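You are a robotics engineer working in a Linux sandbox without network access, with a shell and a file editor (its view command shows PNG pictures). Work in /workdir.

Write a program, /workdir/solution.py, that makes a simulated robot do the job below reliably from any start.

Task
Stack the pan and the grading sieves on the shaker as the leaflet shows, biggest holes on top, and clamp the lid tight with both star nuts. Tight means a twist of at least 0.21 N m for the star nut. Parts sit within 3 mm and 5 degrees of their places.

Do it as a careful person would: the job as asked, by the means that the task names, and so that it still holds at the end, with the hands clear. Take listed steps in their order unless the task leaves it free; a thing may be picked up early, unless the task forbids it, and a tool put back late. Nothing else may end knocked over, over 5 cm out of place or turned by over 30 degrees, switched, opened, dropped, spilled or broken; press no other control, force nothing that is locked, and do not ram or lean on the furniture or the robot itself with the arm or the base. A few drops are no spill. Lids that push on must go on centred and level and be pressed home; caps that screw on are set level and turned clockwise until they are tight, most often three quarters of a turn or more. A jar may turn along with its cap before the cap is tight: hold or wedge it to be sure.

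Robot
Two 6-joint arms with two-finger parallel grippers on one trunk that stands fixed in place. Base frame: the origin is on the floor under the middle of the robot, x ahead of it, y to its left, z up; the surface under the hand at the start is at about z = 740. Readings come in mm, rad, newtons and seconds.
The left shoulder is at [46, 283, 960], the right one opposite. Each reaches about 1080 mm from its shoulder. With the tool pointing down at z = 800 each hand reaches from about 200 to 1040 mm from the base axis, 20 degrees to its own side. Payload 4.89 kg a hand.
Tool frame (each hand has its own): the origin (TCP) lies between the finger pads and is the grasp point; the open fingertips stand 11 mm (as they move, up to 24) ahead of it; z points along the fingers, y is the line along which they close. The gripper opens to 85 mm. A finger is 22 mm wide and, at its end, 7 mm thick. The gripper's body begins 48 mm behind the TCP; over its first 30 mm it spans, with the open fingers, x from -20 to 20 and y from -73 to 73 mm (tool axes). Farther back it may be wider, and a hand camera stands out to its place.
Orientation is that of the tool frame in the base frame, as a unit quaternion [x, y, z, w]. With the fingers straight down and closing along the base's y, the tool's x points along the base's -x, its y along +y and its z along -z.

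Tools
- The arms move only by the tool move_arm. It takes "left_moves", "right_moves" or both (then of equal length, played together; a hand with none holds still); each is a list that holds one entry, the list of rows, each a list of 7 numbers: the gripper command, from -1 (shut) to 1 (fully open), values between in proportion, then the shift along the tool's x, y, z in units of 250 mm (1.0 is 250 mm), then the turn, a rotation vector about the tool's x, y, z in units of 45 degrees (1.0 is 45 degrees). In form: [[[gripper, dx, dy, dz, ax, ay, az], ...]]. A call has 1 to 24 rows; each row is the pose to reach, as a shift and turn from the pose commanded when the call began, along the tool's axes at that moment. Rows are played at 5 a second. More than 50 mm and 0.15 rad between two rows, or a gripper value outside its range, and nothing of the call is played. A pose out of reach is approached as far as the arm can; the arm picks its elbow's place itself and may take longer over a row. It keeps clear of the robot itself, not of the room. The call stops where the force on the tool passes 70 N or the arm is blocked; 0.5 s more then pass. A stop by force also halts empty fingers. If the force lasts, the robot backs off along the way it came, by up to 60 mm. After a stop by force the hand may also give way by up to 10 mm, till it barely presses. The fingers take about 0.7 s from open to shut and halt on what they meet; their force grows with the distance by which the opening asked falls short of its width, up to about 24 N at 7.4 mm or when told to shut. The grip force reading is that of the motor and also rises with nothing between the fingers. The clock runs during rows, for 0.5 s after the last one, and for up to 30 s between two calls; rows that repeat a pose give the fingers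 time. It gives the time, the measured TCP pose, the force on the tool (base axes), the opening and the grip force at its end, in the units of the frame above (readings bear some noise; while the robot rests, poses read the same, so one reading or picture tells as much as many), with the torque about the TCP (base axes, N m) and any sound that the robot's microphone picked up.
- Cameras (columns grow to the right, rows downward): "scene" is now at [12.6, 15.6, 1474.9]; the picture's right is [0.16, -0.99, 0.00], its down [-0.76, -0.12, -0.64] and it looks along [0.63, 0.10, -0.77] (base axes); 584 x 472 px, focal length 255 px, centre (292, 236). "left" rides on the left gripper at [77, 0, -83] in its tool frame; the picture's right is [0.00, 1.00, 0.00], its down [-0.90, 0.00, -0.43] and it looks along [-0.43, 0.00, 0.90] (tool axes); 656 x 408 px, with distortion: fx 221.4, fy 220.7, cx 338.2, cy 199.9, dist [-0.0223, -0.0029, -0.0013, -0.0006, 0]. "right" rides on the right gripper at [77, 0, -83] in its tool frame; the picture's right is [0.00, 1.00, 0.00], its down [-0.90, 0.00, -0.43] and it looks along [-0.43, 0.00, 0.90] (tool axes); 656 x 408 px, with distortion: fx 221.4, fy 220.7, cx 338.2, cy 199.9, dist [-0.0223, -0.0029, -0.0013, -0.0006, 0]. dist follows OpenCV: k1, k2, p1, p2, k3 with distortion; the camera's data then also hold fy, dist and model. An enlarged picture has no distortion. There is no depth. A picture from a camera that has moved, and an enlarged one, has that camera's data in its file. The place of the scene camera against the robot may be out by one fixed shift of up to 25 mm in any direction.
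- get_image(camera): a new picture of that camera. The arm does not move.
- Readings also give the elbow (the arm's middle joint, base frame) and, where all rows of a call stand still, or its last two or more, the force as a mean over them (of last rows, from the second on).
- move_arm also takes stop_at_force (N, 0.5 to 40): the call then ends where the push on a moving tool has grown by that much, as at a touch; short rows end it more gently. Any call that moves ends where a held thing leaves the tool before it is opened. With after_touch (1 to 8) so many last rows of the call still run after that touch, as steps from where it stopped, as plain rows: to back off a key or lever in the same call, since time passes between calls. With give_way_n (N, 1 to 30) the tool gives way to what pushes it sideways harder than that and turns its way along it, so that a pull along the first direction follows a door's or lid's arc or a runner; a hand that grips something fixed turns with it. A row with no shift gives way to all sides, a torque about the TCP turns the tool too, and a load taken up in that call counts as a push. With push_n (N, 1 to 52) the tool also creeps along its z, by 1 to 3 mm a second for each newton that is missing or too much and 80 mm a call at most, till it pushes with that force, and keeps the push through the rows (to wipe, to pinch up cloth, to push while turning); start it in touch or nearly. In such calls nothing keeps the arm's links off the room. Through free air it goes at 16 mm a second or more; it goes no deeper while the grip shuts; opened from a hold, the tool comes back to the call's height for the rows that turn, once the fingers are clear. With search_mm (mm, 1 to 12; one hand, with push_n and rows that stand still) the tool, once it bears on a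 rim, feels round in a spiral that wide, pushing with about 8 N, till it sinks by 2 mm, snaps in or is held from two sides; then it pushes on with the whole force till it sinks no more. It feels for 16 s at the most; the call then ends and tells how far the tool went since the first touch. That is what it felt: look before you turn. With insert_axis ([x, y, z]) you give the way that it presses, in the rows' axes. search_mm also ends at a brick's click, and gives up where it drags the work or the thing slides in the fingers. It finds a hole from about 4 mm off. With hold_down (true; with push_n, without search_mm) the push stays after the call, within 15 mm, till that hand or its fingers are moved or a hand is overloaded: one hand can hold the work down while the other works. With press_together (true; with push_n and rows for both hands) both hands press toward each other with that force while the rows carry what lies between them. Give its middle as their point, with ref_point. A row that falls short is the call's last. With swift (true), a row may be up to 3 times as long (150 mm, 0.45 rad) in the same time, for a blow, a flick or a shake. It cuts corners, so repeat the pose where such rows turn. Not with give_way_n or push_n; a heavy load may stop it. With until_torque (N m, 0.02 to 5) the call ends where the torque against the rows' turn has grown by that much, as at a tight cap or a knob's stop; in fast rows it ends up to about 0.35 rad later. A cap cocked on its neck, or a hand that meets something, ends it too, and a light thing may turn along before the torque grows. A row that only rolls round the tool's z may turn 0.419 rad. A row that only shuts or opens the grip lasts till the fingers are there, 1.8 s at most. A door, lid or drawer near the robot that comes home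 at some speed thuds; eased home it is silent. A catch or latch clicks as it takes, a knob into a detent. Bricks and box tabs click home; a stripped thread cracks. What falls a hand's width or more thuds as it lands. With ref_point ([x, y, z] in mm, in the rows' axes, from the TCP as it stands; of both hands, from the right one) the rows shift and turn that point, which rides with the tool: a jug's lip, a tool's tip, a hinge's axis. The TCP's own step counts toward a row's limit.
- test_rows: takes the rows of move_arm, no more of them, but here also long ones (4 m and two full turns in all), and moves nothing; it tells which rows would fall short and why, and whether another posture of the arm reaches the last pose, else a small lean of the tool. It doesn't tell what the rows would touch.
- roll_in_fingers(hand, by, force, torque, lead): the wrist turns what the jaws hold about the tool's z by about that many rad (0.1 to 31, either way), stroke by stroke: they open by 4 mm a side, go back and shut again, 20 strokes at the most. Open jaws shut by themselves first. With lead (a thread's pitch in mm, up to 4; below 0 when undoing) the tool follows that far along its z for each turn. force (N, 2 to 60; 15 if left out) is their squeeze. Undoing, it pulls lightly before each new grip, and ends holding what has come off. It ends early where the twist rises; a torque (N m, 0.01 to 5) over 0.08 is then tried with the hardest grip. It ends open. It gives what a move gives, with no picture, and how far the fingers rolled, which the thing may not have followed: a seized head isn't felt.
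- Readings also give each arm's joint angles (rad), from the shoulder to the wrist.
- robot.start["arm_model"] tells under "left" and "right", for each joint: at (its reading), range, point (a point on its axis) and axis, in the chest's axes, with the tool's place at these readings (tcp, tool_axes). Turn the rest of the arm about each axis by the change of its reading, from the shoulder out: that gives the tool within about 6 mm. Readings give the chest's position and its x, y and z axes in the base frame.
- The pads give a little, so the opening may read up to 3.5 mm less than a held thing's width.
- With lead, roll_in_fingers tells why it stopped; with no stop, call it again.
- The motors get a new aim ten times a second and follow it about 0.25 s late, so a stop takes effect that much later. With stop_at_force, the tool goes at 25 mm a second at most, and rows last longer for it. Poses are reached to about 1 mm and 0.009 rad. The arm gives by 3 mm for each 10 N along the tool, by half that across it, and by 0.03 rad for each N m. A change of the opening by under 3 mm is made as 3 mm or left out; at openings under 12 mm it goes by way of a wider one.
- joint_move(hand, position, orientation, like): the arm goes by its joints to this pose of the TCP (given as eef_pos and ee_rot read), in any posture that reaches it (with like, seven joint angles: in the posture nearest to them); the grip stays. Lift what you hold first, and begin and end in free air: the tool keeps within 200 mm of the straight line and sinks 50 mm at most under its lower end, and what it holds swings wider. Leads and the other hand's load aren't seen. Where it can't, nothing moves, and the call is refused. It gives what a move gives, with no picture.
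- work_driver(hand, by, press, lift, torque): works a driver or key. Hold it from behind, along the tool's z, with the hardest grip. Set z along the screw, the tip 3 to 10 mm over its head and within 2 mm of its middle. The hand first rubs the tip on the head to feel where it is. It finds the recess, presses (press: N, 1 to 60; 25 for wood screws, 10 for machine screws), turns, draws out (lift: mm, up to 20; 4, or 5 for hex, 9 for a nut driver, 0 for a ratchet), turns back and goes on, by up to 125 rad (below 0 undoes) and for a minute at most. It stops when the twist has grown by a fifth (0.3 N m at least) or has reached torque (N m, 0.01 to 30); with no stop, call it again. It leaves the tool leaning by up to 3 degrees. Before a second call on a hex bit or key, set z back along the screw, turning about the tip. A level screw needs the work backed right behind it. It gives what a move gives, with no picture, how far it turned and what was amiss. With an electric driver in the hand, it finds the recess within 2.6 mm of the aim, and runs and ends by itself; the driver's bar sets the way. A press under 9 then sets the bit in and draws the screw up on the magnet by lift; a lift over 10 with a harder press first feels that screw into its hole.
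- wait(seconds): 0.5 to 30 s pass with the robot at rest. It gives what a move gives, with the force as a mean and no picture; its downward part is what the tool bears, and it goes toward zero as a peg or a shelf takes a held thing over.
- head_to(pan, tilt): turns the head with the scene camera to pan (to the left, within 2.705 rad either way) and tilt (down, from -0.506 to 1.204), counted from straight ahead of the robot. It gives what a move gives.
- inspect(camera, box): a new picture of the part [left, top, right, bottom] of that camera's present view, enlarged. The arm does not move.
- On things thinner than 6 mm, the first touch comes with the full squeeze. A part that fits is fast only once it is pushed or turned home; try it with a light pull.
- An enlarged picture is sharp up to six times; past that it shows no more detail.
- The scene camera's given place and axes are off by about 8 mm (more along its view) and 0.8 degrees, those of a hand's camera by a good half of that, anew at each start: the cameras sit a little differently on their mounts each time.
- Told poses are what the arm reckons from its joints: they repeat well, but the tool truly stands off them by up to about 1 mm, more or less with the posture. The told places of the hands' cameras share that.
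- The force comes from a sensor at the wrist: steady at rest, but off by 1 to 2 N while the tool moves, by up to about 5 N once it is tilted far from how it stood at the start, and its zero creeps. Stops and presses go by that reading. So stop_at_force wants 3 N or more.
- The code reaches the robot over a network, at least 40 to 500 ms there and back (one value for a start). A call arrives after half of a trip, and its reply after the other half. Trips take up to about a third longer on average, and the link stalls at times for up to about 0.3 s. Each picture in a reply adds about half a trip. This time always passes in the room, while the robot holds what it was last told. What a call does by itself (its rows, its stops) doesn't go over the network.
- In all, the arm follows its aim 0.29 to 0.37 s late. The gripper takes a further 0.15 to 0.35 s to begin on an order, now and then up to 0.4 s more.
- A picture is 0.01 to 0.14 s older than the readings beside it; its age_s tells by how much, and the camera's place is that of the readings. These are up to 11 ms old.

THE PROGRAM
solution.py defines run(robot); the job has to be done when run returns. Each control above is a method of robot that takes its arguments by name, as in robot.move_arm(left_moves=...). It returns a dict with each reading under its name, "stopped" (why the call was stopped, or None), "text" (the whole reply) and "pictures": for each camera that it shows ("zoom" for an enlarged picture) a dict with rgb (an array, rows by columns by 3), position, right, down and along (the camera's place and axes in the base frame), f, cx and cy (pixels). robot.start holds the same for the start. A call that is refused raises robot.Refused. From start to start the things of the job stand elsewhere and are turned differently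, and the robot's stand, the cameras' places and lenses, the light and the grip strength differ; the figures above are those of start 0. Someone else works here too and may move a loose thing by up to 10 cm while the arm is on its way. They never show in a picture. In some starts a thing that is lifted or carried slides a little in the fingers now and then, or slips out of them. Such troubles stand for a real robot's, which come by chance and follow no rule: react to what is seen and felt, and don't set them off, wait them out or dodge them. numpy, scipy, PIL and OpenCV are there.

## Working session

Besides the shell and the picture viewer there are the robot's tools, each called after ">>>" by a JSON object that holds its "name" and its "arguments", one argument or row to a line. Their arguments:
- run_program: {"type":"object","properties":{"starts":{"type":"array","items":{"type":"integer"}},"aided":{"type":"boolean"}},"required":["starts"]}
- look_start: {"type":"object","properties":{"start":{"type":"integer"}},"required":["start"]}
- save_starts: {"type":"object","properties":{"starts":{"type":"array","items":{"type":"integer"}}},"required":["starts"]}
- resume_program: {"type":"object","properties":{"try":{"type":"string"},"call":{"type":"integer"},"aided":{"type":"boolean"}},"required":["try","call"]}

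Start 0 reads:
time_s: 0.0
left_eef_pos: [506.6, 239.4, 1174.7]
left_ee_rot: [0.001, 1.0, -0.001, 0.002]
left_ft_force: [0.0, 0.0, 0.0]
left_ft_torque: [0.0, 0.0, 0.0]
left_width: 85.1
left_finger_force: 0.0
left_joint angles: [0.101, -0.068, 0.0, 1.555, 1.491, 1.569, 0.101]
left_elbow: [31.1, 415.9, 1384.1]
right_eef_pos: [586.7, -302.7, 1164.1]
right_ee_rot: [0.0, 1.0, 0.0, 0.0]
right_ft_force: [0.0, 0.0, 0.0]
right_ft_torque: [0.0, 0.0, 0.0]
right_width: 85.1
right_finger_force: 0.0
right_joint angles: [-0.031, 0.073, 0.0, 1.44, 1.513, 1.571, -0.031]
right_elbow: [91.1, -414.1, 1383.9]
chest position: [-0.1, 0.0, 960.1]
chest axes: [[1.0, -0.0002, 0.0], [0.0002, 1.0, 0.0], [0.0, 0.0, 1.0]]
head pan, tilt: [0.157, 0.873]
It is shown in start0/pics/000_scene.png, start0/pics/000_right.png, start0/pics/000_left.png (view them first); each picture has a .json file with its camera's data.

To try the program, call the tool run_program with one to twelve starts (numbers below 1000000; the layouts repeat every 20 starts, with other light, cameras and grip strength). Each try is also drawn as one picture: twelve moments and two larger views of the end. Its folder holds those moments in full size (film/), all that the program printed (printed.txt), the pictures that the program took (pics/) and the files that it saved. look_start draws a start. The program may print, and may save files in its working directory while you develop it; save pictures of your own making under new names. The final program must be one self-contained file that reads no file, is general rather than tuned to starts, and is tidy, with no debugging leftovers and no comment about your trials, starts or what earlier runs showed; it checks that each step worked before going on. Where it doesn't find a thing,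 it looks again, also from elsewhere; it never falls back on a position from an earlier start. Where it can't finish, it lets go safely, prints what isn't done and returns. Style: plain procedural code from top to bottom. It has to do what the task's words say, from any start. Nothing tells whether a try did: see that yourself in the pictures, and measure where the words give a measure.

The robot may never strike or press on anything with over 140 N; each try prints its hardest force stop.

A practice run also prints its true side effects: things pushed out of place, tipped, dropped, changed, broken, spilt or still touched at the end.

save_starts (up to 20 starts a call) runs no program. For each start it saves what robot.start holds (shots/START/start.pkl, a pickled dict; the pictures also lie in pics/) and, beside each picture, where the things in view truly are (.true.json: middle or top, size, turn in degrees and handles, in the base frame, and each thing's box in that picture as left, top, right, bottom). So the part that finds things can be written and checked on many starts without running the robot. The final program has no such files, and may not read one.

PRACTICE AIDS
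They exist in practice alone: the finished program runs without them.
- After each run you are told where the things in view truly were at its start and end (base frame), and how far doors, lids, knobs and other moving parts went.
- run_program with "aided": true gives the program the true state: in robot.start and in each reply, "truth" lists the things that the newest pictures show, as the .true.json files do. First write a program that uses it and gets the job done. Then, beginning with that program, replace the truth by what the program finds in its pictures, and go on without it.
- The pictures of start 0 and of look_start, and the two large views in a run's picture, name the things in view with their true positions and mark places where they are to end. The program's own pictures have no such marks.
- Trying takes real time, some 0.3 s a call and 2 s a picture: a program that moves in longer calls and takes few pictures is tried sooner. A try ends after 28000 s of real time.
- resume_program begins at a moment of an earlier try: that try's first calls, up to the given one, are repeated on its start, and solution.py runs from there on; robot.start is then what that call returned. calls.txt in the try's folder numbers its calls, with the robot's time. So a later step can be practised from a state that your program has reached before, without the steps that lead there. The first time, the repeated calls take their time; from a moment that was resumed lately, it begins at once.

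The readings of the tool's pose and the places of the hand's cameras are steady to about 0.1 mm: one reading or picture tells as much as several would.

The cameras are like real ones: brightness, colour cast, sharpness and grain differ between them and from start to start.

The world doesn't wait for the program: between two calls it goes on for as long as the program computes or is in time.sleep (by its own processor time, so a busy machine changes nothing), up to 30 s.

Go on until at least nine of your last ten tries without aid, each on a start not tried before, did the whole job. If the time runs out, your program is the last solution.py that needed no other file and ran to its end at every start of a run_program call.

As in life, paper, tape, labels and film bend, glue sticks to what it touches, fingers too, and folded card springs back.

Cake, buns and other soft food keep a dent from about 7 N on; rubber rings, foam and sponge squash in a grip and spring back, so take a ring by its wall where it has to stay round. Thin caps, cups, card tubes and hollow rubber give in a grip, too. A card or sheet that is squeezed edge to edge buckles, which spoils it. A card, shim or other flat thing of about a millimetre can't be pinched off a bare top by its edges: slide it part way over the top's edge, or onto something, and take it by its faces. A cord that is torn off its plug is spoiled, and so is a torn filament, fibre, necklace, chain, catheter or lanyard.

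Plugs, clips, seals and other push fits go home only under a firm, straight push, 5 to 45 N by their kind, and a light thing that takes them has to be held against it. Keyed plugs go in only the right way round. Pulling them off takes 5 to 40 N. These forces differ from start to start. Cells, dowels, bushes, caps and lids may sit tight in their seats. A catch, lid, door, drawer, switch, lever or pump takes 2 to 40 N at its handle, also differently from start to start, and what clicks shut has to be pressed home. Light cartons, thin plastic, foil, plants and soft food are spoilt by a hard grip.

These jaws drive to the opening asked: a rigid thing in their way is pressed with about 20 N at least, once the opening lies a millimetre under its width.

```bash
cd /workdir; ls -laR . | head -50; cat start0/pics/*.json; nproc; free -g; python3 -c "import cv2, scipy, numpy; print(cv2.__version__, scipy.__version__, numpy.__version__)"
```

```text
.:
total 16
drwxr-xr-x  4 agent agent 4096 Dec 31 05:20 .
drwxr-xr-x 22 root  root  4096 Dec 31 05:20 ..
drwxr-xr-x  2 agent agent 4096 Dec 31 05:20 pics
drwxr-xr-x  3 agent agent 4096 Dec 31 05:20 start0

./pics:
total 8
drwxr-xr-x 2 agent agent 4096 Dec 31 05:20 .
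drwxr-xr-x 4 agent agent 4096 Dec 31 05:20 ..

./start0:
total 12
drwxr-xr-x 3 agent agent 4096 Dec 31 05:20 .
drwxr-xr-x 4 agent agent 4096 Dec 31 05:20 ..
drwxr-xr-x 2 agent agent 4096 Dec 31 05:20 pics

./start0/pics:
total 1184
drwxr-xr-x 2 agent agent   4096 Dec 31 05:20 .
drwxr-xr-x 3 agent agent   4096 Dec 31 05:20 ..
-rw-r--r-- 1 agent agent    275 Jan  1  1970 000_left.json
-rw-r--r-- 1 agent agent 345885 Jan  1  1970 000_left.png
-rw-r--r-- 1 agent agent    273 Jan  1  1970 000_right.json
-rw-r--r-- 1 agent agent 454235 Jan  1  1970 000_right.png
-rw-r--r-- 1 agent agent    193 Jan  1  1970 000_scene.json
-rw-r--r-- 1 agent agent 386799 Jan  1  1970 000_scene.png
{"position": [429.2, 240.0, 1257.6], "right": [0.0025, 1.0, -0.0002], "down": [0.9016, -0.0022, 0.4326], "along": [0.4326, -0.0011, -0.9016], "f": 221.4, "cx": 338.2, "cy": 199.9, "fy": 220.7, "dist": [-0.0223, -0.0029, -0.0013, -0.0006, 0], "model": "radial", "age_s": 0.03}{"position": [509.1, -304.8, 1247.5], "right": [0.0016, 1.0, 0.0007], "down": [0.9028, -0.0018, 0.4299], "along": [0.4299, -0.0, -0.9028], "f": 221.4, "cx": 338.2, "cy": 199.9, "fy": 220.7, "dist": [-0.0223, -0.0029, -0.0013, -0.0006, 0], "model": "radial", "age_s": 0.019}{"position": [12.6, 15.6, 1474.9], "right": [0.156, -0.9878, 0.0], "down": [-0.7569, -0.1195, -0.6425], "along": [0.6346, 0.1002, -0.7663], "f": 254.7, "cx": 292.0, "cy": 236.0, "age_s": 0.045}2
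               total        used        free      shared  buff/cache   available
Mem:               3           0           3           0           0           3
Swap:              0           0           0
4.12.0 1.16.1 2.3.5
```

View /workdir/start0/pics/000_scene.png

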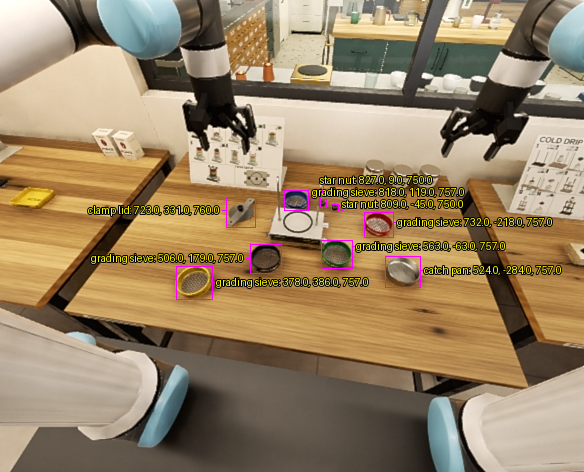

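View /workdir/start0/pics/000_right.png

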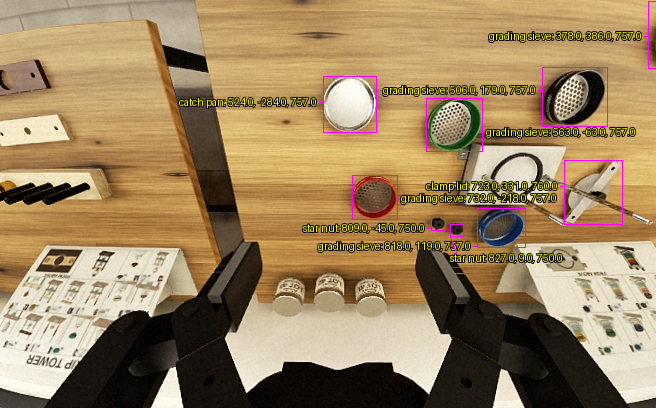

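View /workdir/start0/pics/000_left.png

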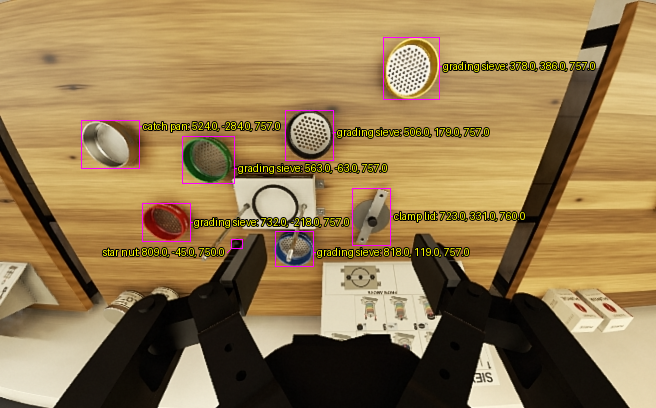

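>>> {"name": "save_starts", "arguments": {
  "starts": [0,1,2,3,4,5,6,7,8,9,10,11,12,13,14,15,16,17,18,19]
}}

```text
shots/0: start.pkl, pics/000_scene.true.json, pics/000_right.true.json, pics/000_left.true.json
shots/1: start.pkl, pics/000_scene.true.json, pics/000_right.true.json, pics/000_left.true.json
shots/2: start.pkl, pics/000_scene.true.json, pics/000_right.true.json, pics/000_left.true.json
shots/3: start.pkl, pics/000_scene.true.json, pics/000_right.true.json, pics/000_left.true.json
shots/4: start.pkl, pics/000_scene.true.json, pics/000_right.true.json, pics/000_left.true.json
shots/5: start.pkl, pics/000_scene.true.json, pics/000_right.true.json, pics/000_left.true.json
shots/6: start.pkl, pics/000_scene.true.json, pics/000_right.true.json, pics/000_left.true.json
shots/7: start.pkl, pics/000_scene.true.json, pics/000_right.true.json, pics/000_left.true.json
shots/8: start.pkl, pics/000_scene.true.json, pics/000_right.true.json, pics/000_left.true.json
shots/9: start.pkl, pics/000_scene.true.json, pics/000_right.true.json, pics/000_left.true.json
shots/10: start.pkl, pics/000_scene.true.json, pics/000_right.true.json, pics/000_left.true.json
shots/11: start.pkl, pics/000_scene.true.json, pics/000_right.true.json, pics/000_left.true.json
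shots/12: start.pkl, pics/000_scene.true.json, pics/000_right.true.json, pics/000_left.true.json
shots/13: start.pkl, pics/000_scene.true.json, pics/000_right.true.json, pics/000_left.true.json
shots/14: start.pkl, pics/000_scene.true.json, pics/000_right.true.json, pics/000_left.true.json
shots/15: start.pkl, pics/000_scene.true.json, pics/000_right.true.json, pics/000_left.true.json
shots/16: start.pkl, pics/000_scene.true.json, pics/000_right.true.json, pics/000_left.true.json
shots/17: start.pkl, pics/000_scene.true.json, pics/000_right.true.json, pics/000_left.true.json
shots/18: start.pkl, pics/000_scene.true.json, pics/000_right.true.json, pics/000_left.true.json
shots/19: start.pkl, pics/000_scene.true.json, pics/000_right.true.json, pics/000_left.true.json
```

```bash
cd /workdir; ls -la shots/0 shots/0/pics; cat shots/0/pics/000_scene.true.json; echo; python3 -c "
import pickle
d=pickle.load(open('shots/0/start.pkl','rb'))
for k,v in d.items():
    if k=='pictures':
        for c,p in v.items():
            print(c,{a:(b if a!='rgb' else b.shape) for a,b in p.items()})
    else: print(k,repr(v))
"
```

```text
shots/0:
total 2396
drwxr-xr-x  3 agent agent    4096 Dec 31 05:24 .
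drwxr-xr-x 22 agent agent    4096 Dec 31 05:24 ..
drwxr-xr-x  2 agent agent    4096 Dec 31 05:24 pics
-rw-r--r--  1 agent agent 2437757 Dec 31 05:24 start.pkl

shots/0/pics:
total 1208
drwxr-xr-x 2 agent agent   4096 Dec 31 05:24 .
drwxr-xr-x 3 agent agent   4096 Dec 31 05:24 ..
-rw-r--r-- 1 agent agent    275 Jan  1  1970 000_left.json
-rw-r--r-- 1 agent agent 349419 Jan  1  1970 000_left.png
-rw-r--r-- 1 agent agent   1534 Jan  1  1970 000_left.true.json
-rw-r--r-- 1 agent agent    273 Jan  1  1970 000_right.json
-rw-r--r-- 1 agent agent 460727 Jan  1  1970 000_right.png
-rw-r--r-- 1 agent agent   1560 Jan  1  1970 000_right.true.json
-rw-r--r-- 1 agent agent    193 Jan  1  1970 000_scene.json
-rw-r--r-- 1 agent agent 387553 Jan  1  1970 000_scene.png
-rw-r--r-- 1 agent agent   1566 Jan  1  1970 000_scene.true.json
{"time_s": 0.0, "things": [{"name": "catch pan", "centre": [524.0, -284.0, 757.0], "size": [103.0, 103.0, 34.0], "yaw": 66.0, "tilt": 0, "foot_top_z": [740.0, 774.0], "box": [385, 256, 420, 287]}, {"name": "grading sieve", "centre": [818.0, 119.0, 757.0], "size": [103.0, 103.0, 34.0], "yaw": 83.0, "tilt": 0, "foot_top_z": [740.0, 774.0], "box": [284, 190, 308, 210]}, {"name": "grading sieve", "centre": [563.0, -63.0, 757.0], "size": [103.0, 103.0, 34.0], "yaw": 108.0, "tilt": 0, "foot_top_z": [740.0, 774.0], "box": [321, 240, 352, 268]}, {"name": "grading sieve", "centre": [378.0, 386.0, 757.0], "size": [103.0, 103.0, 34.0], "yaw": 173.0, "tilt": 0, "foot_top_z": [740.0, 774.0], "box": [176, 266, 212, 299]}, {"name": "grading sieve", "centre": [732.0, -218.0, 757.0], "size": [103.0, 103.0, 34.0], "yaw": 21.0, "tilt": 0, "foot_top_z": [740.0, 774.0], "box": [364, 212, 393, 237]}, {"name": "grading sieve", "centre": [506.0, 179.0, 757.0], "size": [103.0, 103.0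, 34.0], "yaw": 75.0, "tilt": 0, "foot_top_z": [740.0, 774.0], "box": [250, 244, 281, 273]}, {"name": "clamp lid", "centre": [723.0, 331.0, 760.0], "size": [170.0, 104.0, 41.0], "yaw": -17.0, "tilt": 0, "foot_top_z": [740.0, 781.0], "box": [226, 197, 255, 227]}, {"name": "star nut", "centre": [809.0, -45.0, 750.0], "size": [31.0, 31.0, 20.0], "yaw": -9.0, "tilt": 0, "foot_top_z": [740.0, 760.0], "box": [331, 204, 338, 211]}, {"name": "star nut", "centre": [827.0, 9.0, 750.0], "size": [31.0, 31.0, 20.0], "yaw": -97.0, "tilt": 0, "foot_top_z": [740.0, 760.0], "box": [320, 199, 326, 207]}]}
stopped None
text 'time_s: 0.0\nleft_eef_pos: [506.6, 239.4, 1174.7]\nleft_ee_rot: [0.001, 1.0, -0.001, 0.002]\nleft_ft_force: [0.0, 0.0, 0.0]\nleft_ft_torque: [0.0, 0.0, 0.0]\nleft_width: 85.1\nleft_finger_force: 0.0\nleft_joint angles: [0.101, -0.068, 0.0, 1.555, 1.491, 1.569, 0.101]\nleft_elbow: [31.1, 415.9, 1384.1]\nright_eef_pos: [586.7, -302.7, 1164.1]\nright_ee_rot: [0.0, 1.0, 0.0, 0.0]\nright_ft_force: [0.0, 0.0, 0.0]\nright_ft_torque: [0.0, 0.0, 0.0]\nright_width: 85.1\nright_finger_force: 0.0\nright_joint angles: [-0.031, 0.073, 0.0, 1.44, 1.513, 1.571, -0.031]\nright_elbow: [91.1, -414.1, 1383.9]\nchest position: [-0.1, 0.0, 960.1]\nchest axes: [[1.0, -0.0002, 0.0], [0.0002, 1.0, 0.0], [0.0, 0.0, 1.0]]\nhead pan, tilt: [0.157, 0.873]'
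time_s 0.0
left_eef_pos [506.6, 239.4, 1174.7]
left_ee_rot [0.001, 1.0, -0.001, 0.002]
left_ft_force [0.0, 0.0, 0.0]
left_ft_torque [0.0, 0.0, 0.0]
left_width 85.1
left_finger_force 0.0
left_joint angles [0.101, -0.068, 0.0, 1.555, 1.491, 1.569, 0.101]
left_elbow [31.1, 415.9, 1384.1]
right_eef_pos [586.7, -302.7, 1164.1]
right_ee_rot [0.0, 1.0, 0.0, 0.0]
right_ft_force [0.0, 0.0, 0.0]
right_ft_torque [0.0, 0.0, 0.0]
right_width 85.1
right_finger_force 0.0
right_joint angles [-0.031, 0.073, 0.0, 1.44, 1.513, 1.571, -0.031]
right_elbow [91.1, -414.1, 1383.9]
chest position [-0.1, 0.0, 960.1]
chest axes [[1.0, -0.0002, 0.0], [0.0002, 1.0, 0.0], [0.0, 0.0, 1.0]]
head pan, tilt [0.157, 0.873]
scene {'position': array([  12.6,   15.6, 1474.9]), 'right': array([ 0.156 , -0.9878,  0.    ]), 'down': array([-0.7569, -0.1195, -0.6425]), 'along': array([ 0.6346,  0.1002, -0.7663]), 'f': 254.7, 'cx': 292.0, 'cy': 236.0, 'age_s': 0.045, 'rgb': (472, 584, 3)}
right {'position': array([ 509.1, -304.8, 1247.5]), 'right': array([1.6e-03, 1.0e+00, 7.0e-04]), 'down': array([ 0.9028, -0.0018,  0.4299]), 'along': array([ 0.4299, -0.    , -0.9028]), 'f': 221.4, 'cx': 338.2, 'cy': 199.9, 'fy': 220.7, 'dist': array([-0.0223, -0.0029, -0.0013, -0.0006,  0.    ]), 'model': 'radial', 'age_s': 0.019, 'rgb': (408, 656, 3)}
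left {'position': array([ 429.2,  240. , 1257.6]), 'right': array([ 2.5e-03,  1.0e+00, -2.0e-04]), 'down': array([ 0.9016, -0.0022,  0.4326]), 'along': array([ 0.4326, -0.0011, -0.9016]), 'f': 221.4, 'cx': 338.2, 'cy': 199.9, 'fy': 220.7, 'dist': array([-0.0223, -0.0029, -0.0013, -0.0006,  0.    ]), 'model': 'radial', 'age_s': 0.03, 'rgb': (408, 656, 3)}
arm_model {'left': {'at': [0.10175, -0.06772, 0.0, 1.55579, 1.49103, 1.56975, 0.10088], 'range': [[-2.96706, 2.96706], [-1.65806, 1.95477], [0.0, 0.0], [0.03491, 2.86234], [-1.15192, 4.76475], [-2.96706, 2.96706], [-3.05433, 3.05433]], 'point': [[60.0, 420.0, 0.0], [46.0, 282.7, 0.0], [46.0, 282.7, 0.0], [30.7, 416.0, 424.0], [419.3, 376.2, 456.4], [406.4, 249.9, 456.4], [506.1, 239.6, 356.7]], 'axis': [[0.0, 0.0, -1.0], [0.1017, 0.9948, 0.0], [0.0, 0.0, 0.0], [0.1017, 0.9948, 0.0], [-0.1017, -0.9948, 0.0], [0.9948, -0.1017, 0.0028], [-0.0027, 0.0013, 1.0]], 'slides': [False, False, False, False, False, False, False], 'tcp': [506.5, 239.4, 214.6], 'tool_axes': [[-1.0, 0.001, -0.0027], [0.001, 1.0, -0.0013], [0.0027, -0.0013, -1.0]]}, 'right': {'at': [-0.03176, 0.07365, 0.0, 1.44025, 1.51355, 1.57097, -0.03124], 'range': [[-2.96706, 2.96706], [-1.65806, 1.95477], [0.0, 0.0], [0.03491, 2.86234], [-1.15192, 4.76475], [-2.96706, 2.96706], [-3.05433, 3.05433]], 'point': [[60.0, -420.0, 0.0], [64.4, -282.1, 0.0], [64.4, -282.1, 0.0], [91.5, -414.0, 423.8], [482.7, -426.4, 446.1], [486.7, -299.5, 446.1], [586.6, -302.7, 346.1]], 'axis': [[0.0, 0.0, 1.0], [0.0318, 0.9995, 0.0], [0.0, 0.0, 0.0], [0.0318, 0.9995, 0.0], [-0.0318, -0.9995, 0.0], [-0.9995, 0.0318, 0.0004], [-0.0004, -0.0002, -1.0]], 'slides': [False, False, False, False, False, False, False], 'tcp': [586.6, -302.7, 204.1], 'tool_axes': [[-1.0, 0.0005, 0.0004], [0.0005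, 1.0, -0.0002], [-0.0004, -0.0002, -1.0]]}}
```

```bash
cd /workdir; python3 -c "
import pickle,json
for s in range(20):
    d=pickle.load(open(f'shots/{s}/start.pkl','rb'))
    print(s,d['left_eef_pos'],d['right_eef_pos'],d['chest position'],d['chest axes'][0],d['head pan, tilt'],d['pictures']['scene']['f'],d['pictures']['left']['f'],d['pictures']['right']['f'],d['pictures']['left']['rgb'].shape,d['pictures']['scene']['rgb'].shape)
    t=json.load(open(f'shots/{s}/pics/000_scene.true.json'))
    for th in t['things']: print('   ',th['name'],th['centre'],th['size'],th['yaw'],th['foot_top_z'], {k:v for k,v in th.items() if k not in ('name','centre','size','yaw','foot_top_z','box','tilt')})
"
python3 -c "
from PIL import Image
for k in range(0,20,4):
    im=Image.new('RGB',(1600,1100))
    for i in range(4):
        a=Image.open(f'/workdir/shots/{k+i}/pics/000_scene.png')
        w,h=a.size
        a=a.crop((w//2-200,h//2-150,w//2+200,h//2+125)).resize((800,550),Image.LANCZOS)
        im.paste(a,((i%2)*800,(i//2)*550))
    im.save(f'/tmp/m{k}.png')
"
```

```text
0 [506.6, 239.4, 1174.7] [586.7, -302.7, 1164.1] [-0.1, 0.0, 960.1] [1.0, -0.0002, 0.0] [0.157, 0.873] 254.7 221.4 221.4 (408, 656, 3) (472, 584, 3)
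    catch pan [524.0, -284.0, 757.0] [103.0, 103.0, 34.0] 66.0 [740.0, 774.0] {}
    grading sieve [818.0, 119.0, 757.0] [103.0, 103.0, 34.0] 83.0 [740.0, 774.0] {}
    grading sieve [563.0, -63.0, 757.0] [103.0, 103.0, 34.0] 108.0 [740.0, 774.0] {}
    grading sieve [378.0, 386.0, 757.0] [103.0, 103.0, 34.0] 173.0 [740.0, 774.0] {}
    grading sieve [732.0, -218.0, 757.0] [103.0, 103.0, 34.0] 21.0 [740.0, 774.0] {}
    grading sieve [506.0, 179.0, 757.0] [103.0, 103.0, 34.0] 75.0 [740.0, 774.0] {}
    clamp lid [723.0, 331.0, 760.0] [170.0, 104.0, 41.0] -17.0 [740.0, 781.0] {}
    star nut [809.0, -45.0, 750.0] [31.0, 31.0, 20.0] -9.0 [740.0, 760.0] {}
    star nut [827.0, 9.0, 750.0] [31.0, 31.0, 20.0] -97.0 [740.0, 760.0] {}
1 [637.7, 354.9, 1131.1] [538.8, -154.3, 1097.8] [-0.2, -0.0, 960.0] [1.0, -0.0002, 0.0] [0.281, 0.852] 267.7 221.4 221.4 (408, 656, 3) (472, 584, 3)
    catch pan [709.0, -103.0, 757.0] [103.0, 103.0, 34.0] 56.0 [740.0, 774.0] {}
    grading sieve [785.0, 357.0, 757.0] [103.0, 103.0, 34.0] -167.0 [740.0, 774.0] {}
    grading sieve [538.0, -91.0, 757.0] [103.0, 103.0, 34.0] -29.0 [740.0, 774.0] {}
    grading sieve [646.0, 518.0, 757.0] [103.0, 103.0, 34.0] 19.0 [740.0, 774.0] {}
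    grading sieve [879.0, -147.0, 757.0] [103.0, 103.0, 34.0] 140.0 [740.0, 774.0] {}
    grading sieve [516.0, 304.0, 757.0] [103.0, 103.0, 34.0] -124.0 [740.0, 774.0] {}
    clamp lid [806.0, 544.0, 760.0] [170.0, 104.0, 41.0] -75.0 [740.0, 781.0] {}
    star nut [856.0, 261.0, 750.0] [31.0, 31.0, 20.0] -108.0 [740.0, 760.0] {}
    star nut [856.0, 131.0, 750.0] [31.0, 31.0, 20.0] -47.0 [740.0, 760.0] {}
2 [506.8, 239.6, 1157.9] [590.3, -292.0, 1125.8] [-0.3, -0.0, 960.0] [1.0, -0.0002, 0.0] [0.049, 0.796] 221.9 221.4 221.4 (408, 656, 3) (472, 584, 3)
    catch pan [606.0, -312.0, 757.0] [103.0, 103.0, 34.0] -173.0 [740.0, 774.0] {}
    grading sieve [902.0, 135.0, 757.0] [103.0, 103.0, 34.0] -131.0 [740.0, 774.0] {}
    grading sieve [816.0, -169.0, 757.0] [103.0, 103.0, 34.0] 73.0 [740.0, 774.0] {}
    grading sieve [614.0, 317.0, 757.0] [103.0, 103.0, 34.0] -155.0 [740.0, 774.0] {}
    grading sieve [897.0, -331.0, 757.0] [103.0, 103.0, 34.0] 74.0 [740.0, 774.0] {}
    grading sieve [580.0, 174.0, 757.0] [103.0, 103.0, 34.0] 174.0 [740.0, 774.0] {}
    clamp lid [839.0, 456.0, 760.0] [170.0, 104.0, 41.0] -140.0 [740.0, 781.0] {}
    star nut [764.0, 225.0, 750.0] [31.0, 31.0, 20.0] 123.0 [740.0, 760.0] {}
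    star nut [609.0, 81.0, 750.0] [31.0, 31.0, 20.0] 85.0 [740.0, 760.0] {}
3 [533.6, 172.1, 1187.5] [514.2, -335.6, 1186.9] [-0.0, -0.0, 959.9] [1.0, -0.0002, 0.0] [-0.002, 0.766] 218.1 221.4 221.4 (408, 656, 3) (472, 584, 3)
    catch pan [587.0, -323.0, 757.0] [103.0, 103.0, 34.0] -89.0 [740.0, 774.0] {}
    grading sieve [1015.0, -21.0, 757.0] [103.0, 103.0, 34.0] -124.0 [740.0, 774.0] {}
    grading sieve [689.0, -167.0, 757.0] [103.0, 103.0, 34.0] -34.0 [740.0, 774.0] {}
    grading sieve [720.0, 391.0, 757.0] [103.0, 103.0, 34.0] -2.0 [740.0, 774.0] {}
    grading sieve [916.0, -414.0, 757.0] [103.0, 103.0, 34.0] 73.0 [740.0, 774.0] {}
    grading sieve [734.0, 245.0, 757.0] [103.0, 103.0, 34.0] -125.0 [740.0, 774.0] {}
    clamp lid [926.0, 381.0, 760.0] [170.0, 104.0, 41.0] -14.0 [740.0, 781.0] {}
    star nut [896.0, -109.0, 750.0] [31.0, 31.0, 20.0] 75.0 [740.0, 760.0] {}
    star nut [828.0, -206.0, 750.0] [31.0, 31.0, 20.0] 143.0 [740.0, 760.0] {}
4 [583.6, 237.6, 1169.1] [558.3, -214.1, 1163.2] [-0.3, -0.0, 960.0] [1.0, -0.0002, 0.0] [0.063, 0.853] 292.2 221.4 221.4 (408, 656, 3) (472, 584, 3)
    catch pan [608.0, -362.0, 757.0] [103.0, 103.0, 34.0] -168.0 [740.0, 774.0] {}
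    grading sieve [727.0, 261.0, 757.0] [103.0, 103.0, 34.0] -25.0 [740.0, 774.0] {}
    grading sieve [588.0, -109.0, 757.0] [103.0, 103.0, 34.0] 162.0 [740.0, 774.0] {}
    grading sieve [466.0, 397.0, 757.0] [103.0, 103.0, 34.0] -127.0 [740.0, 774.0] {}
    grading sieve [888.0, -29.0, 757.0] [103.0, 103.0, 34.0] 119.0 [740.0, 774.0] {}
    grading sieve [519.0, 132.0, 757.0] [103.0, 103.0, 34.0] 95.0 [740.0, 774.0] {}
    clamp lid [751.0, 411.0, 760.0] [170.0, 104.0, 41.0] -8.0 [740.0, 781.0] {}
    star nut [525.0, 2.0, 750.0] [31.0, 31.0, 20.0] 108.0 [740.0, 760.0] {}
    star nut [764.0, 70.0, 750.0] [31.0, 31.0, 20.0] -119.0 [740.0, 760.0] {}
5 [536.9, 161.4, 1175.0] [585.8, -335.1, 1132.4] [0.1, -0.0, 960.1] [1.0, -0.0002, 0.0] [0.021, 0.894] 288.9 221.4 221.4 (408, 656, 3) (472, 584, 3)
    catch pan [523.0, -321.0, 757.0] [103.0, 103.0, 34.0] 167.0 [740.0, 774.0] {}
    grading sieve [819.0, 61.0, 757.0] [103.0, 103.0, 34.0] 155.0 [740.0, 774.0] {}
    grading sieve [479.0, -36.0, 757.0] [103.0, 103.0, 34.0] -147.0 [740.0, 774.0] {}
    grading sieve [413.0, 343.0, 757.0] [103.0, 103.0, 34.0] 166.0 [740.0, 774.0] {}
    grading sieve [682.0, -398.0, 757.0] [103.0, 103.0, 34.0] -10.0 [740.0, 774.0] {}
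    grading sieve [514.0, 183.0, 757.0] [103.0, 103.0, 34.0] -71.0 [740.0, 774.0] {}
    clamp lid [704.0, 369.0, 760.0] [170.0, 104.0, 41.0] 18.0 [740.0, 781.0] {}
    star nut [746.0, -121.0, 750.0] [31.0, 31.0, 20.0] 139.0 [740.0, 760.0] {}
    star nut [817.0, -68.0, 750.0] [31.0, 31.0, 20.0] 54.0 [740.0, 760.0] {}
6 [556.6, 68.2, 1108.5] [515.1, -541.6, 1154.0] [0.0, -0.0, 959.9] [1.0, -0.0002, 0.0] [-0.129, 0.869] 300.7 221.4 221.4 (408, 656, 3) (472, 584, 3)
    catch pan [480.0, -463.0, 757.0] [103.0, 103.0, 34.0] -91.0 [740.0, 774.0] {}
    grading sieve [472.0, -63.0, 757.0] [103.0, 103.0, 34.0] 77.0 [740.0, 774.0] {}
    grading sieve [494.0, -209.0, 757.0] [103.0, 103.0, 34.0] -161.0 [740.0, 774.0] {}
    grading sieve [631.0, 327.0, 757.0] [103.0, 103.0, 34.0] 174.0 [740.0, 774.0] {}
    grading sieve [802.0, -396.0, 757.0] [103.0, 103.0, 34.0] 67.0 [740.0, 774.0] {}
    grading sieve [508.0, 84.0, 757.0] [103.0, 103.0, 34.0] -82.0 [740.0, 774.0] {}
    clamp lid [772.0, 171.0, 760.0] [170.0, 104.0, 41.0] 79.0 [740.0, 781.0] {}
    star nut [797.0, -277.0, 750.0] [31.0, 31.0, 20.0] -1.0 [740.0, 760.0] {}
    star nut [625.0, -309.0, 750.0] [31.0, 31.0, 20.0] 128.0 [740.0, 760.0] {}
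7 [537.5, 159.2, 1118.0] [663.5, -419.4, 1104.7] [-0.1, 0.1, 960.0] [1.0, -0.0002, 0.0] [0.091, 0.881] 282.8 221.4 221.4 (408, 656, 3) (472, 584, 3)
    catch pan [550.0, -326.0, 757.0] [103.0, 103.0, 34.0] -99.0 [740.0, 774.0] {}
    grading sieve [778.0, 208.0, 757.0] [103.0, 103.0, 34.0] 83.0 [740.0, 774.0] {}
    grading sieve [568.0, -181.0, 757.0] [103.0, 103.0, 34.0] -62.0 [740.0, 774.0] {}
    grading sieve [435.0, 418.0, 757.0] [103.0, 103.0, 34.0] 42.0 [740.0, 774.0] {}
    grading sieve [784.0, -323.0, 757.0] [103.0, 103.0, 34.0] -169.0 [740.0, 774.0] {}
    grading sieve [478.0, 6.0, 757.0] [103.0, 103.0, 34.0] -4.0 [740.0, 774.0] {}
    clamp lid [591.0, 242.0, 760.0] [170.0, 104.0, 41.0] 102.0 [740.0, 781.0] {}
    star nut [797.0, 50.0, 750.0] [31.0, 31.0, 20.0] -107.0 [740.0, 760.0] {}
    star nut [779.0, -168.0, 750.0] [31.0, 31.0, 20.0] -54.0 [740.0, 760.0] {}
8 [529.0, 184.8, 1148.9] [508.8, -235.5, 1137.1] [0.0, 0.2, 959.9] [1.0, -0.0002, 0.0] [0.147, 0.848] 235.3 221.4 221.4 (408, 656, 3) (472, 584, 3)
    catch pan [564.0, -285.0, 757.0] [103.0, 103.0, 34.0] 121.0 [740.0, 774.0] {}
    grading sieve [685.0, 283.0, 757.0] [103.0, 103.0, 34.0] -144.0 [740.0, 774.0] {}
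    grading sieve [724.0, -115.0, 757.0] [103.0, 103.0, 34.0] 100.0 [740.0, 774.0] {}
    grading sieve [485.0, 481.0, 757.0] [103.0, 103.0, 34.0] -18.0 [740.0, 774.0] {}
    grading sieve [818.0, -272.0, 757.0] [103.0, 103.0, 34.0] -145.0 [740.0, 774.0] {}
    grading sieve [505.0, 267.0, 757.0] [103.0, 103.0, 34.0] -140.0 [740.0, 774.0] {}
    clamp lid [761.0, 445.0, 760.0] [170.0, 104.0, 41.0] -17.0 [740.0, 781.0] {}
    star nut [861.0, 37.0, 750.0] [31.0, 31.0, 20.0] 147.0 [740.0, 760.0] {}
    star nut [776.0, 0.0, 750.0] [31.0, 31.0, 20.0] 1.0 [740.0, 760.0] {}
9 [605.4, 192.1, 1101.7] [522.4, -203.5, 1106.7] [0.1, -0.1, 960.2] [1.0, -0.0002, 0.0] [0.148, 0.782] 264.3 221.4 221.4 (408, 656, 3) (472, 584, 3)
    catch pan [622.0, -273.0, 757.0] [103.0, 103.0, 34.0] 179.0 [740.0, 774.0] {}
    grading sieve [958.0, 105.0, 757.0] [103.0, 103.0, 34.0] 13.0 [740.0, 774.0] {}
    grading sieve [655.0, -130.0, 757.0] [103.0, 103.0, 34.0] -51.0 [740.0, 774.0] {}
    grading sieve [582.0, 470.0, 757.0] [103.0, 103.0, 34.0] -62.0 [740.0, 774.0] {}
    grading sieve [963.0, -153.0, 757.0] [103.0, 103.0, 34.0] -4.0 [740.0, 774.0] {}
    grading sieve [634.0, 281.0, 757.0] [103.0, 103.0, 34.0] -148.0 [740.0, 774.0] {}
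    clamp lid [834.0, 439.0, 760.0] [170.0, 104.0, 41.0] 4.0 [740.0, 781.0] {}
    star nut [820.0, -57.0, 750.0] [31.0, 31.0, 20.0] 166.0 [740.0, 760.0] {}
    star nut [764.0, -174.0, 750.0] [31.0, 31.0, 20.0] 69.0 [740.0, 760.0] {}
10 [577.7, 150.2, 1104.2] [557.9, -260.8, 1119.3] [-0.1, -0.0, 960.0] [1.0, -0.0002, 0.0] [0.042, 0.84] 258.5 221.4 221.4 (408, 656, 3) (472, 584, 3)
    catch pan [502.0, -252.0, 757.0] [103.0, 103.0, 34.0] 15.0 [740.0, 774.0] {}
    grading sieve [862.0, -77.0, 757.0] [103.0, 103.0, 34.0] -142.0 [740.0, 774.0] {}
    grading sieve [482.0, -1.0, 757.0] [103.0, 103.0, 34.0] 102.0 [740.0, 774.0] {}
    grading sieve [561.0, 388.0, 757.0] [103.0, 103.0, 34.0] 28.0 [740.0, 774.0] {}
    grading sieve [909.0, -254.0, 757.0] [103.0, 103.0, 34.0] 114.0 [740.0, 774.0] {}
    grading sieve [576.0, 155.0, 757.0] [103.0, 103.0, 34.0] 74.0 [740.0, 774.0] {}
    clamp lid [867.0, 391.0, 760.0] [170.0, 104.0, 41.0] -3.0 [740.0, 781.0] {}
    star nut [718.0, -77.0, 750.0] [31.0, 31.0, 20.0] 145.0 [740.0, 760.0] {}
    star nut [630.0, -176.0, 750.0] [31.0, 31.0, 20.0] 52.0 [740.0, 760.0] {}
11 [504.4, 245.0, 1170.9] [511.0, -231.8, 1139.1] [0.0, 0.1, 959.9] [1.0, -0.0002, 0.0] [0.105, 0.7] 244.2 221.4 221.4 (408, 656, 3) (472, 584, 3)
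    catch pan [608.0, -300.0, 757.0] [103.0, 103.0, 34.0] -59.0 [740.0, 774.0] {}
    grading sieve [525.0, 100.0, 757.0] [103.0, 103.0, 34.0] -27.0 [740.0, 774.0] {}
    grading sieve [538.0, -62.0, 757.0] [103.0, 103.0, 34.0] 38.0 [740.0, 774.0] {}
    grading sieve [457.0, 365.0, 757.0] [103.0, 103.0, 34.0] -175.0 [740.0, 774.0] {}
    grading sieve [799.0, -163.0, 757.0] [103.0, 103.0, 34.0] -86.0 [740.0, 774.0] {}
    grading sieve [886.0, 147.0, 757.0] [103.0, 103.0, 34.0] 177.0 [740.0, 774.0] {}
    clamp lid [773.0, 465.0, 760.0] [170.0, 104.0, 41.0] 75.0 [740.0, 781.0] {}
    star nut [646.0, -154.0, 750.0] [31.0, 31.0, 20.0] 175.0 [740.0, 760.0] {}
12 [531.4, 178.9, 1122.8] [516.0, -218.8, 1124.0] [0.0, 0.1, 959.8] [1.0, -0.0002, 0.0] [0.002, 0.867] 250.7 221.4 221.4 (408, 656, 3) (472, 584, 3)
    catch pan [669.0, -362.0, 757.0] [103.0, 103.0, 34.0] -118.0 [740.0, 774.0] {}
    grading sieve [818.0, -24.0, 757.0] [103.0, 103.0, 34.0] 39.0 [740.0, 774.0] {}
    grading sieve [506.0, 37.0, 757.0] [103.0, 103.0, 34.0] -148.0 [740.0, 774.0] {}
    grading sieve [505.0, 379.0, 757.0] [103.0, 103.0, 34.0] 63.0 [740.0, 774.0] {}
    grading sieve [514.0, -168.0, 757.0] [103.0, 103.0, 34.0] 87.0 [740.0, 774.0] {}
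    grading sieve [523.0, 239.0, 757.0] [103.0, 103.0, 34.0] 91.0 [740.0, 774.0] {}
    clamp lid [714.0, 322.0, 760.0] [170.0, 104.0, 41.0] 176.0 [740.0, 781.0] {}
    star nut [797.0, -245.0, 750.0] [31.0, 31.0, 20.0] 123.0 [740.0, 760.0] {}
    star nut [621.0, -130.0, 750.0] [31.0, 31.0, 20.0] -142.0 [740.0, 760.0] {}
13 [525.4, 195.8, 1103.4] [624.3, -410.7, 1120.1] [0.2, 0.0, 960.1] [1.0, 0.0, 0.0] [-0.005, 0.817] 289.4 221.4 221.4 (408, 656, 3) (472, 584, 3)
    catch pan [611.0, -412.0, 757.0] [103.0, 103.0, 34.0] 1.0 [740.0, 774.0] {}
    grading sieve [855.0, 204.0, 757.0] [103.0, 103.0, 34.0] -123.0 [740.0, 774.0] {}
    grading sieve [563.0, -223.0, 757.0] [103.0, 103.0, 34.0] 1.0 [740.0, 774.0] {}
    grading sieve [525.0, 256.0, 757.0] [103.0, 103.0, 34.0] -80.0 [740.0, 774.0] {}
    grading sieve [909.0, -257.0, 757.0] [103.0, 103.0, 34.0] -167.0 [740.0, 774.0] {}
    grading sieve [685.0, 168.0, 757.0] [103.0, 103.0, 34.0] -19.0 [740.0, 774.0] {}
    clamp lid [826.0, 410.0, 760.0] [170.0, 104.0, 41.0] -105.0 [740.0, 781.0] {}
    star nut [897.0, -21.0, 750.0] [31.0, 31.0, 20.0] 113.0 [740.0, 760.0] {}
    star nut [633.0, -58.0, 750.0] [31.0, 31.0, 20.0] -52.0 [740.0, 760.0] {}
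14 [559.3, 270.1, 1188.0] [503.8, -245.5, 1154.7] [0.0, -0.0, 960.0] [1.0, -0.0002, 0.0] [0.127, 0.796] 247.6 221.4 221.4 (408, 656, 3) (472, 584, 3)
    catch pan [713.0, -242.0, 757.0] [103.0, 103.0, 34.0] -35.0 [740.0, 774.0] {}
    grading sieve [876.0, 353.0, 757.0] [103.0, 103.0, 34.0] 163.0 [740.0, 774.0] {}
    grading sieve [582.0, -12.0, 757.0] [103.0, 103.0, 34.0] -129.0 [740.0, 774.0] {}
    grading sieve [659.0, 459.0, 757.0] [103.0, 103.0, 34.0] 7.0 [740.0, 774.0] {}
    grading sieve [980.0, -90.0, 757.0] [103.0, 103.0, 34.0] -1.0 [740.0, 774.0] {}
    grading sieve [602.0, 178.0, 757.0] [103.0, 103.0, 34.0] -38.0 [740.0, 774.0] {}
    clamp lid [842.0, 537.0, 760.0] [170.0, 104.0, 41.0] -117.0 [740.0, 781.0] {}
    star nut [956.0, 156.0, 750.0] [31.0, 31.0, 20.0] 172.0 [740.0, 760.0] {}
    star nut [851.0, -88.0, 750.0] [31.0, 31.0, 20.0] -128.0 [740.0, 760.0] {}
15 [460.9, 113.2, 1198.4] [513.4, -372.4, 1165.7] [0.1, 0.0, 959.9] [1.0, -0.0002, 0.0] [-0.049, 0.888] 279.8 221.4 221.4 (408, 656, 3) (472, 584, 3)
    catch pan [526.0, -464.0, 757.0] [103.0, 103.0, 34.0] 50.0 [740.0, 774.0] {}
    grading sieve [545.0, 253.0, 757.0] [103.0, 103.0, 34.0] 88.0 [740.0, 774.0] {}
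    grading sieve [580.0, -218.0, 757.0] [103.0, 103.0, 34.0] 99.0 [740.0, 774.0] {}
    grading sieve [625.0, 420.0, 757.0] [103.0, 103.0, 34.0] 90.0 [740.0, 774.0] {}
    grading sieve [826.0, -302.0, 757.0] [103.0, 103.0, 34.0] 21.0 [740.0, 774.0] {}
    grading sieve [876.0, -94.0, 757.0] [103.0, 103.0, 34.0] 117.0 [740.0, 774.0] {}
    clamp lid [743.0, 240.0, 760.0] [170.0, 104.0, 41.0] -1.0 [740.0, 781.0] {}
    star nut [524.0, -26.0, 750.0] [31.0, 31.0, 20.0] 140.0 [740.0, 760.0] {}
    star nut [752.0, -169.0, 750.0] [31.0, 31.0, 20.0] 127.0 [740.0, 760.0] {}
16 [465.2, 92.9, 1184.3] [592.5, -341.1, 1180.7] [-0.1, 0.0, 960.0] [1.0, -0.0002, 0.0] [0.112, 0.955] 288.2 221.4 221.4 (408, 656, 3) (472, 584, 3)
    catch pan [532.0, -294.0, 757.0] [103.0, 103.0, 34.0] -141.0 [740.0, 774.0] {}
    grading sieve [731.0, 161.0, 757.0] [103.0, 103.0, 34.0] -13.0 [740.0, 774.0] {}
    grading sieve [432.0, -47.0, 757.0] [103.0, 103.0, 34.0] -9.0 [740.0, 774.0] {}
    grading sieve [440.0, 263.0, 757.0] [103.0, 103.0, 34.0] 17.0 [740.0, 774.0] {}
    grading sieve [692.0, -343.0, 757.0] [103.0, 103.0, 34.0] 136.0 [740.0, 774.0] {}
    grading sieve [483.0, 99.0, 757.0] [103.0, 103.0, 34.0] -22.0 [740.0, 774.0] {}
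    clamp lid [720.0, 328.0, 760.0] [170.0, 104.0, 41.0] -4.0 [740.0, 781.0] {}
    star nut [702.0, -224.0, 750.0] [31.0, 31.0, 20.0] -119.0 [740.0, 760.0] {}
    star nut [806.0, -105.0, 750.0] [31.0, 31.0, 20.0] 119.0 [740.0, 760.0] {}
17 [620.5, 170.3, 1100.1] [625.1, -303.8, 1133.6] [-0.1, -0.2, 960.1] [1.0, -0.0002, 0.0] [0.065, 0.918] 255.1 221.4 221.4 (408, 656, 3) (472, 584, 3)
    catch pan [420.0, -290.0, 757.0] [103.0, 103.0, 34.0] -86.0 [740.0, 774.0] {}
    grading sieve [728.0, 231.0, 757.0] [103.0, 103.0, 34.0] 40.0 [740.0, 774.0] {}
    grading sieve [424.0, -89.0, 757.0] [103.0, 103.0, 34.0] -121.0 [740.0, 774.0] {}
    grading sieve [533.0, 415.0, 757.0] [103.0, 103.0, 34.0] -174.0 [740.0, 774.0] {}
    grading sieve [623.0, -307.0, 757.0] [103.0, 103.0, 34.0] -155.0 [740.0, 774.0] {}
    grading sieve [537.0, 229.0, 757.0] [103.0, 103.0, 34.0] 30.0 [740.0, 774.0] {}
    clamp lid [710.0, 408.0, 760.0] [170.0, 104.0, 41.0] -31.0 [740.0, 781.0] {}
    star nut [805.0, 29.0, 750.0] [31.0, 31.0, 20.0] 68.0 [740.0, 760.0] {}
    star nut [760.0, -69.0, 750.0] [31.0, 31.0, 20.0] -26.0 [740.0, 760.0] {}
18 [531.1, 177.9, 1175.3] [499.4, -254.7, 1182.3] [0.1, -0.0, 960.0] [1.0, -0.0002, 0.0] [0.12, 0.834] 236.3 221.4 221.4 (408, 656, 3) (472, 584, 3)
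    catch pan [684.0, -277.0, 757.0] [103.0, 103.0, 34.0] -82.0 [740.0, 774.0] {}
    grading sieve [784.0, 294.0, 757.0] [103.0, 103.0, 34.0] 90.0 [740.0, 774.0] {}
    grading sieve [545.0, -124.0, 757.0] [103.0, 103.0, 34.0] -13.0 [740.0, 774.0] {}
    grading sieve [600.0, 469.0, 757.0] [103.0, 103.0, 34.0] -169.0 [740.0, 774.0] {}
    grading sieve [831.0, -172.0, 757.0] [103.0, 103.0, 34.0] -117.0 [740.0, 774.0] {}
    grading sieve [552.0, 212.0, 757.0] [103.0, 103.0, 34.0] 46.0 [740.0, 774.0] {}
    clamp lid [810.0, 456.0, 760.0] [170.0, 104.0, 41.0] -154.0 [740.0, 781.0] {}
    star nut [860.0, -30.0, 750.0] [31.0, 31.0, 20.0] 0.0 [740.0, 760.0] {}
    star nut [598.0, 33.0, 750.0] [31.0, 31.0, 20.0] -53.0 [740.0, 760.0] {}
19 [574.5, 213.0, 1158.5] [521.9, -204.0, 1201.6] [-0.1, 0.0, 960.0] [1.0, -0.0002, 0.0] [0.129, 0.951] 230.2 221.4 221.4 (408, 656, 3) (472, 584, 3)
    catch pan [673.0, -327.0, 757.0] [103.0, 103.0, 34.0] -94.0 [740.0, 774.0] {}
    grading sieve [700.0, 219.0, 757.0] [103.0, 103.0, 34.0] 171.0 [740.0, 774.0] {}
    grading sieve [820.0, 3.0, 757.0] [103.0, 103.0, 34.0] -144.0 [740.0, 774.0] {}
    grading sieve [460.0, 461.0, 757.0] [103.0, 103.0, 34.0] -99.0 [740.0, 774.0] {}
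    grading sieve [357.0, -130.0, 757.0] [103.0, 103.0, 34.0] -70.0 [740.0, 774.0] {}
    grading sieve [392.0, 172.0, 757.0] [103.0, 103.0, 34.0] -51.0 [740.0, 774.0] {}
    clamp lid [728.0, 398.0, 760.0] [170.0, 104.0, 41.0] 167.0 [740.0, 781.0] {}
    star nut [427.0, 24.0, 750.0] [31.0, 31.0, 20.0] -22.0 [740.0, 760.0] {}
    star nut [520.0, -163.0, 750.0] [31.0, 31.0, 20.0] -139.0 [740.0, 760.0] {}
```

View /tmp/m0.png

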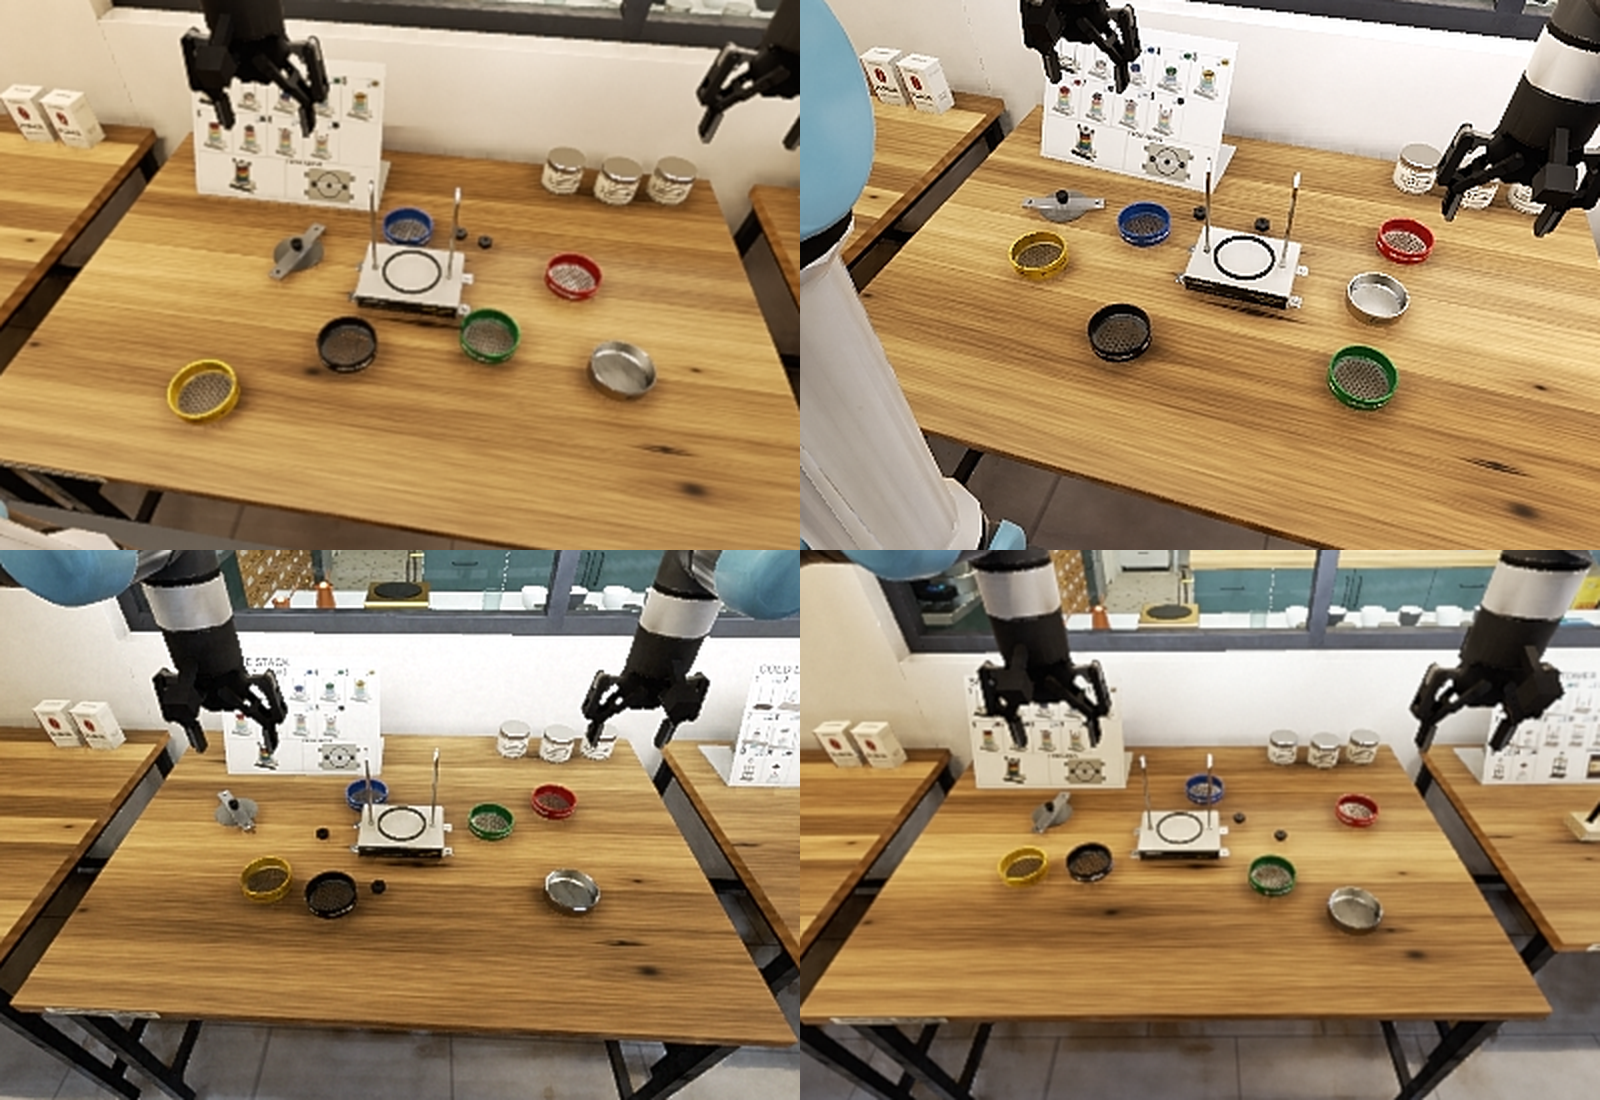

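```bash
cd /workdir; cat > solution.py <<'EOF'
import numpy as np, pickle
from scipy.spatial.transform import Rotation as Rot

def run(robot):
    r = robot.start
    print([m for m in dir(robot) if not m.startswith('_')])
    r = robot.move_arm(left_moves=[[[1,0.1*k,0.1*k,0,0,0,0] for k in range(1,9)]])
    print(r['text']); print(r.keys()); print(r['pictures'].keys())
    for box in ([180,105,295,205],[185,110,240,160],[235,110,290,160],[185,150,240,200],[235,150,290,200],[260,170,345,255],[215,185,265,235],[240,235,290,285],[375,245,430,295]):
        r = robot.inspect(camera='scene', box=box)
        print(r['text'], {k:(v if k!='rgb' else v.shape) for k,v in r['pictures']['zoom'].items()})
    r = robot.get_image(camera='left')
    print(r['text'], r.keys())
EOF
```

```text
(no output)
```

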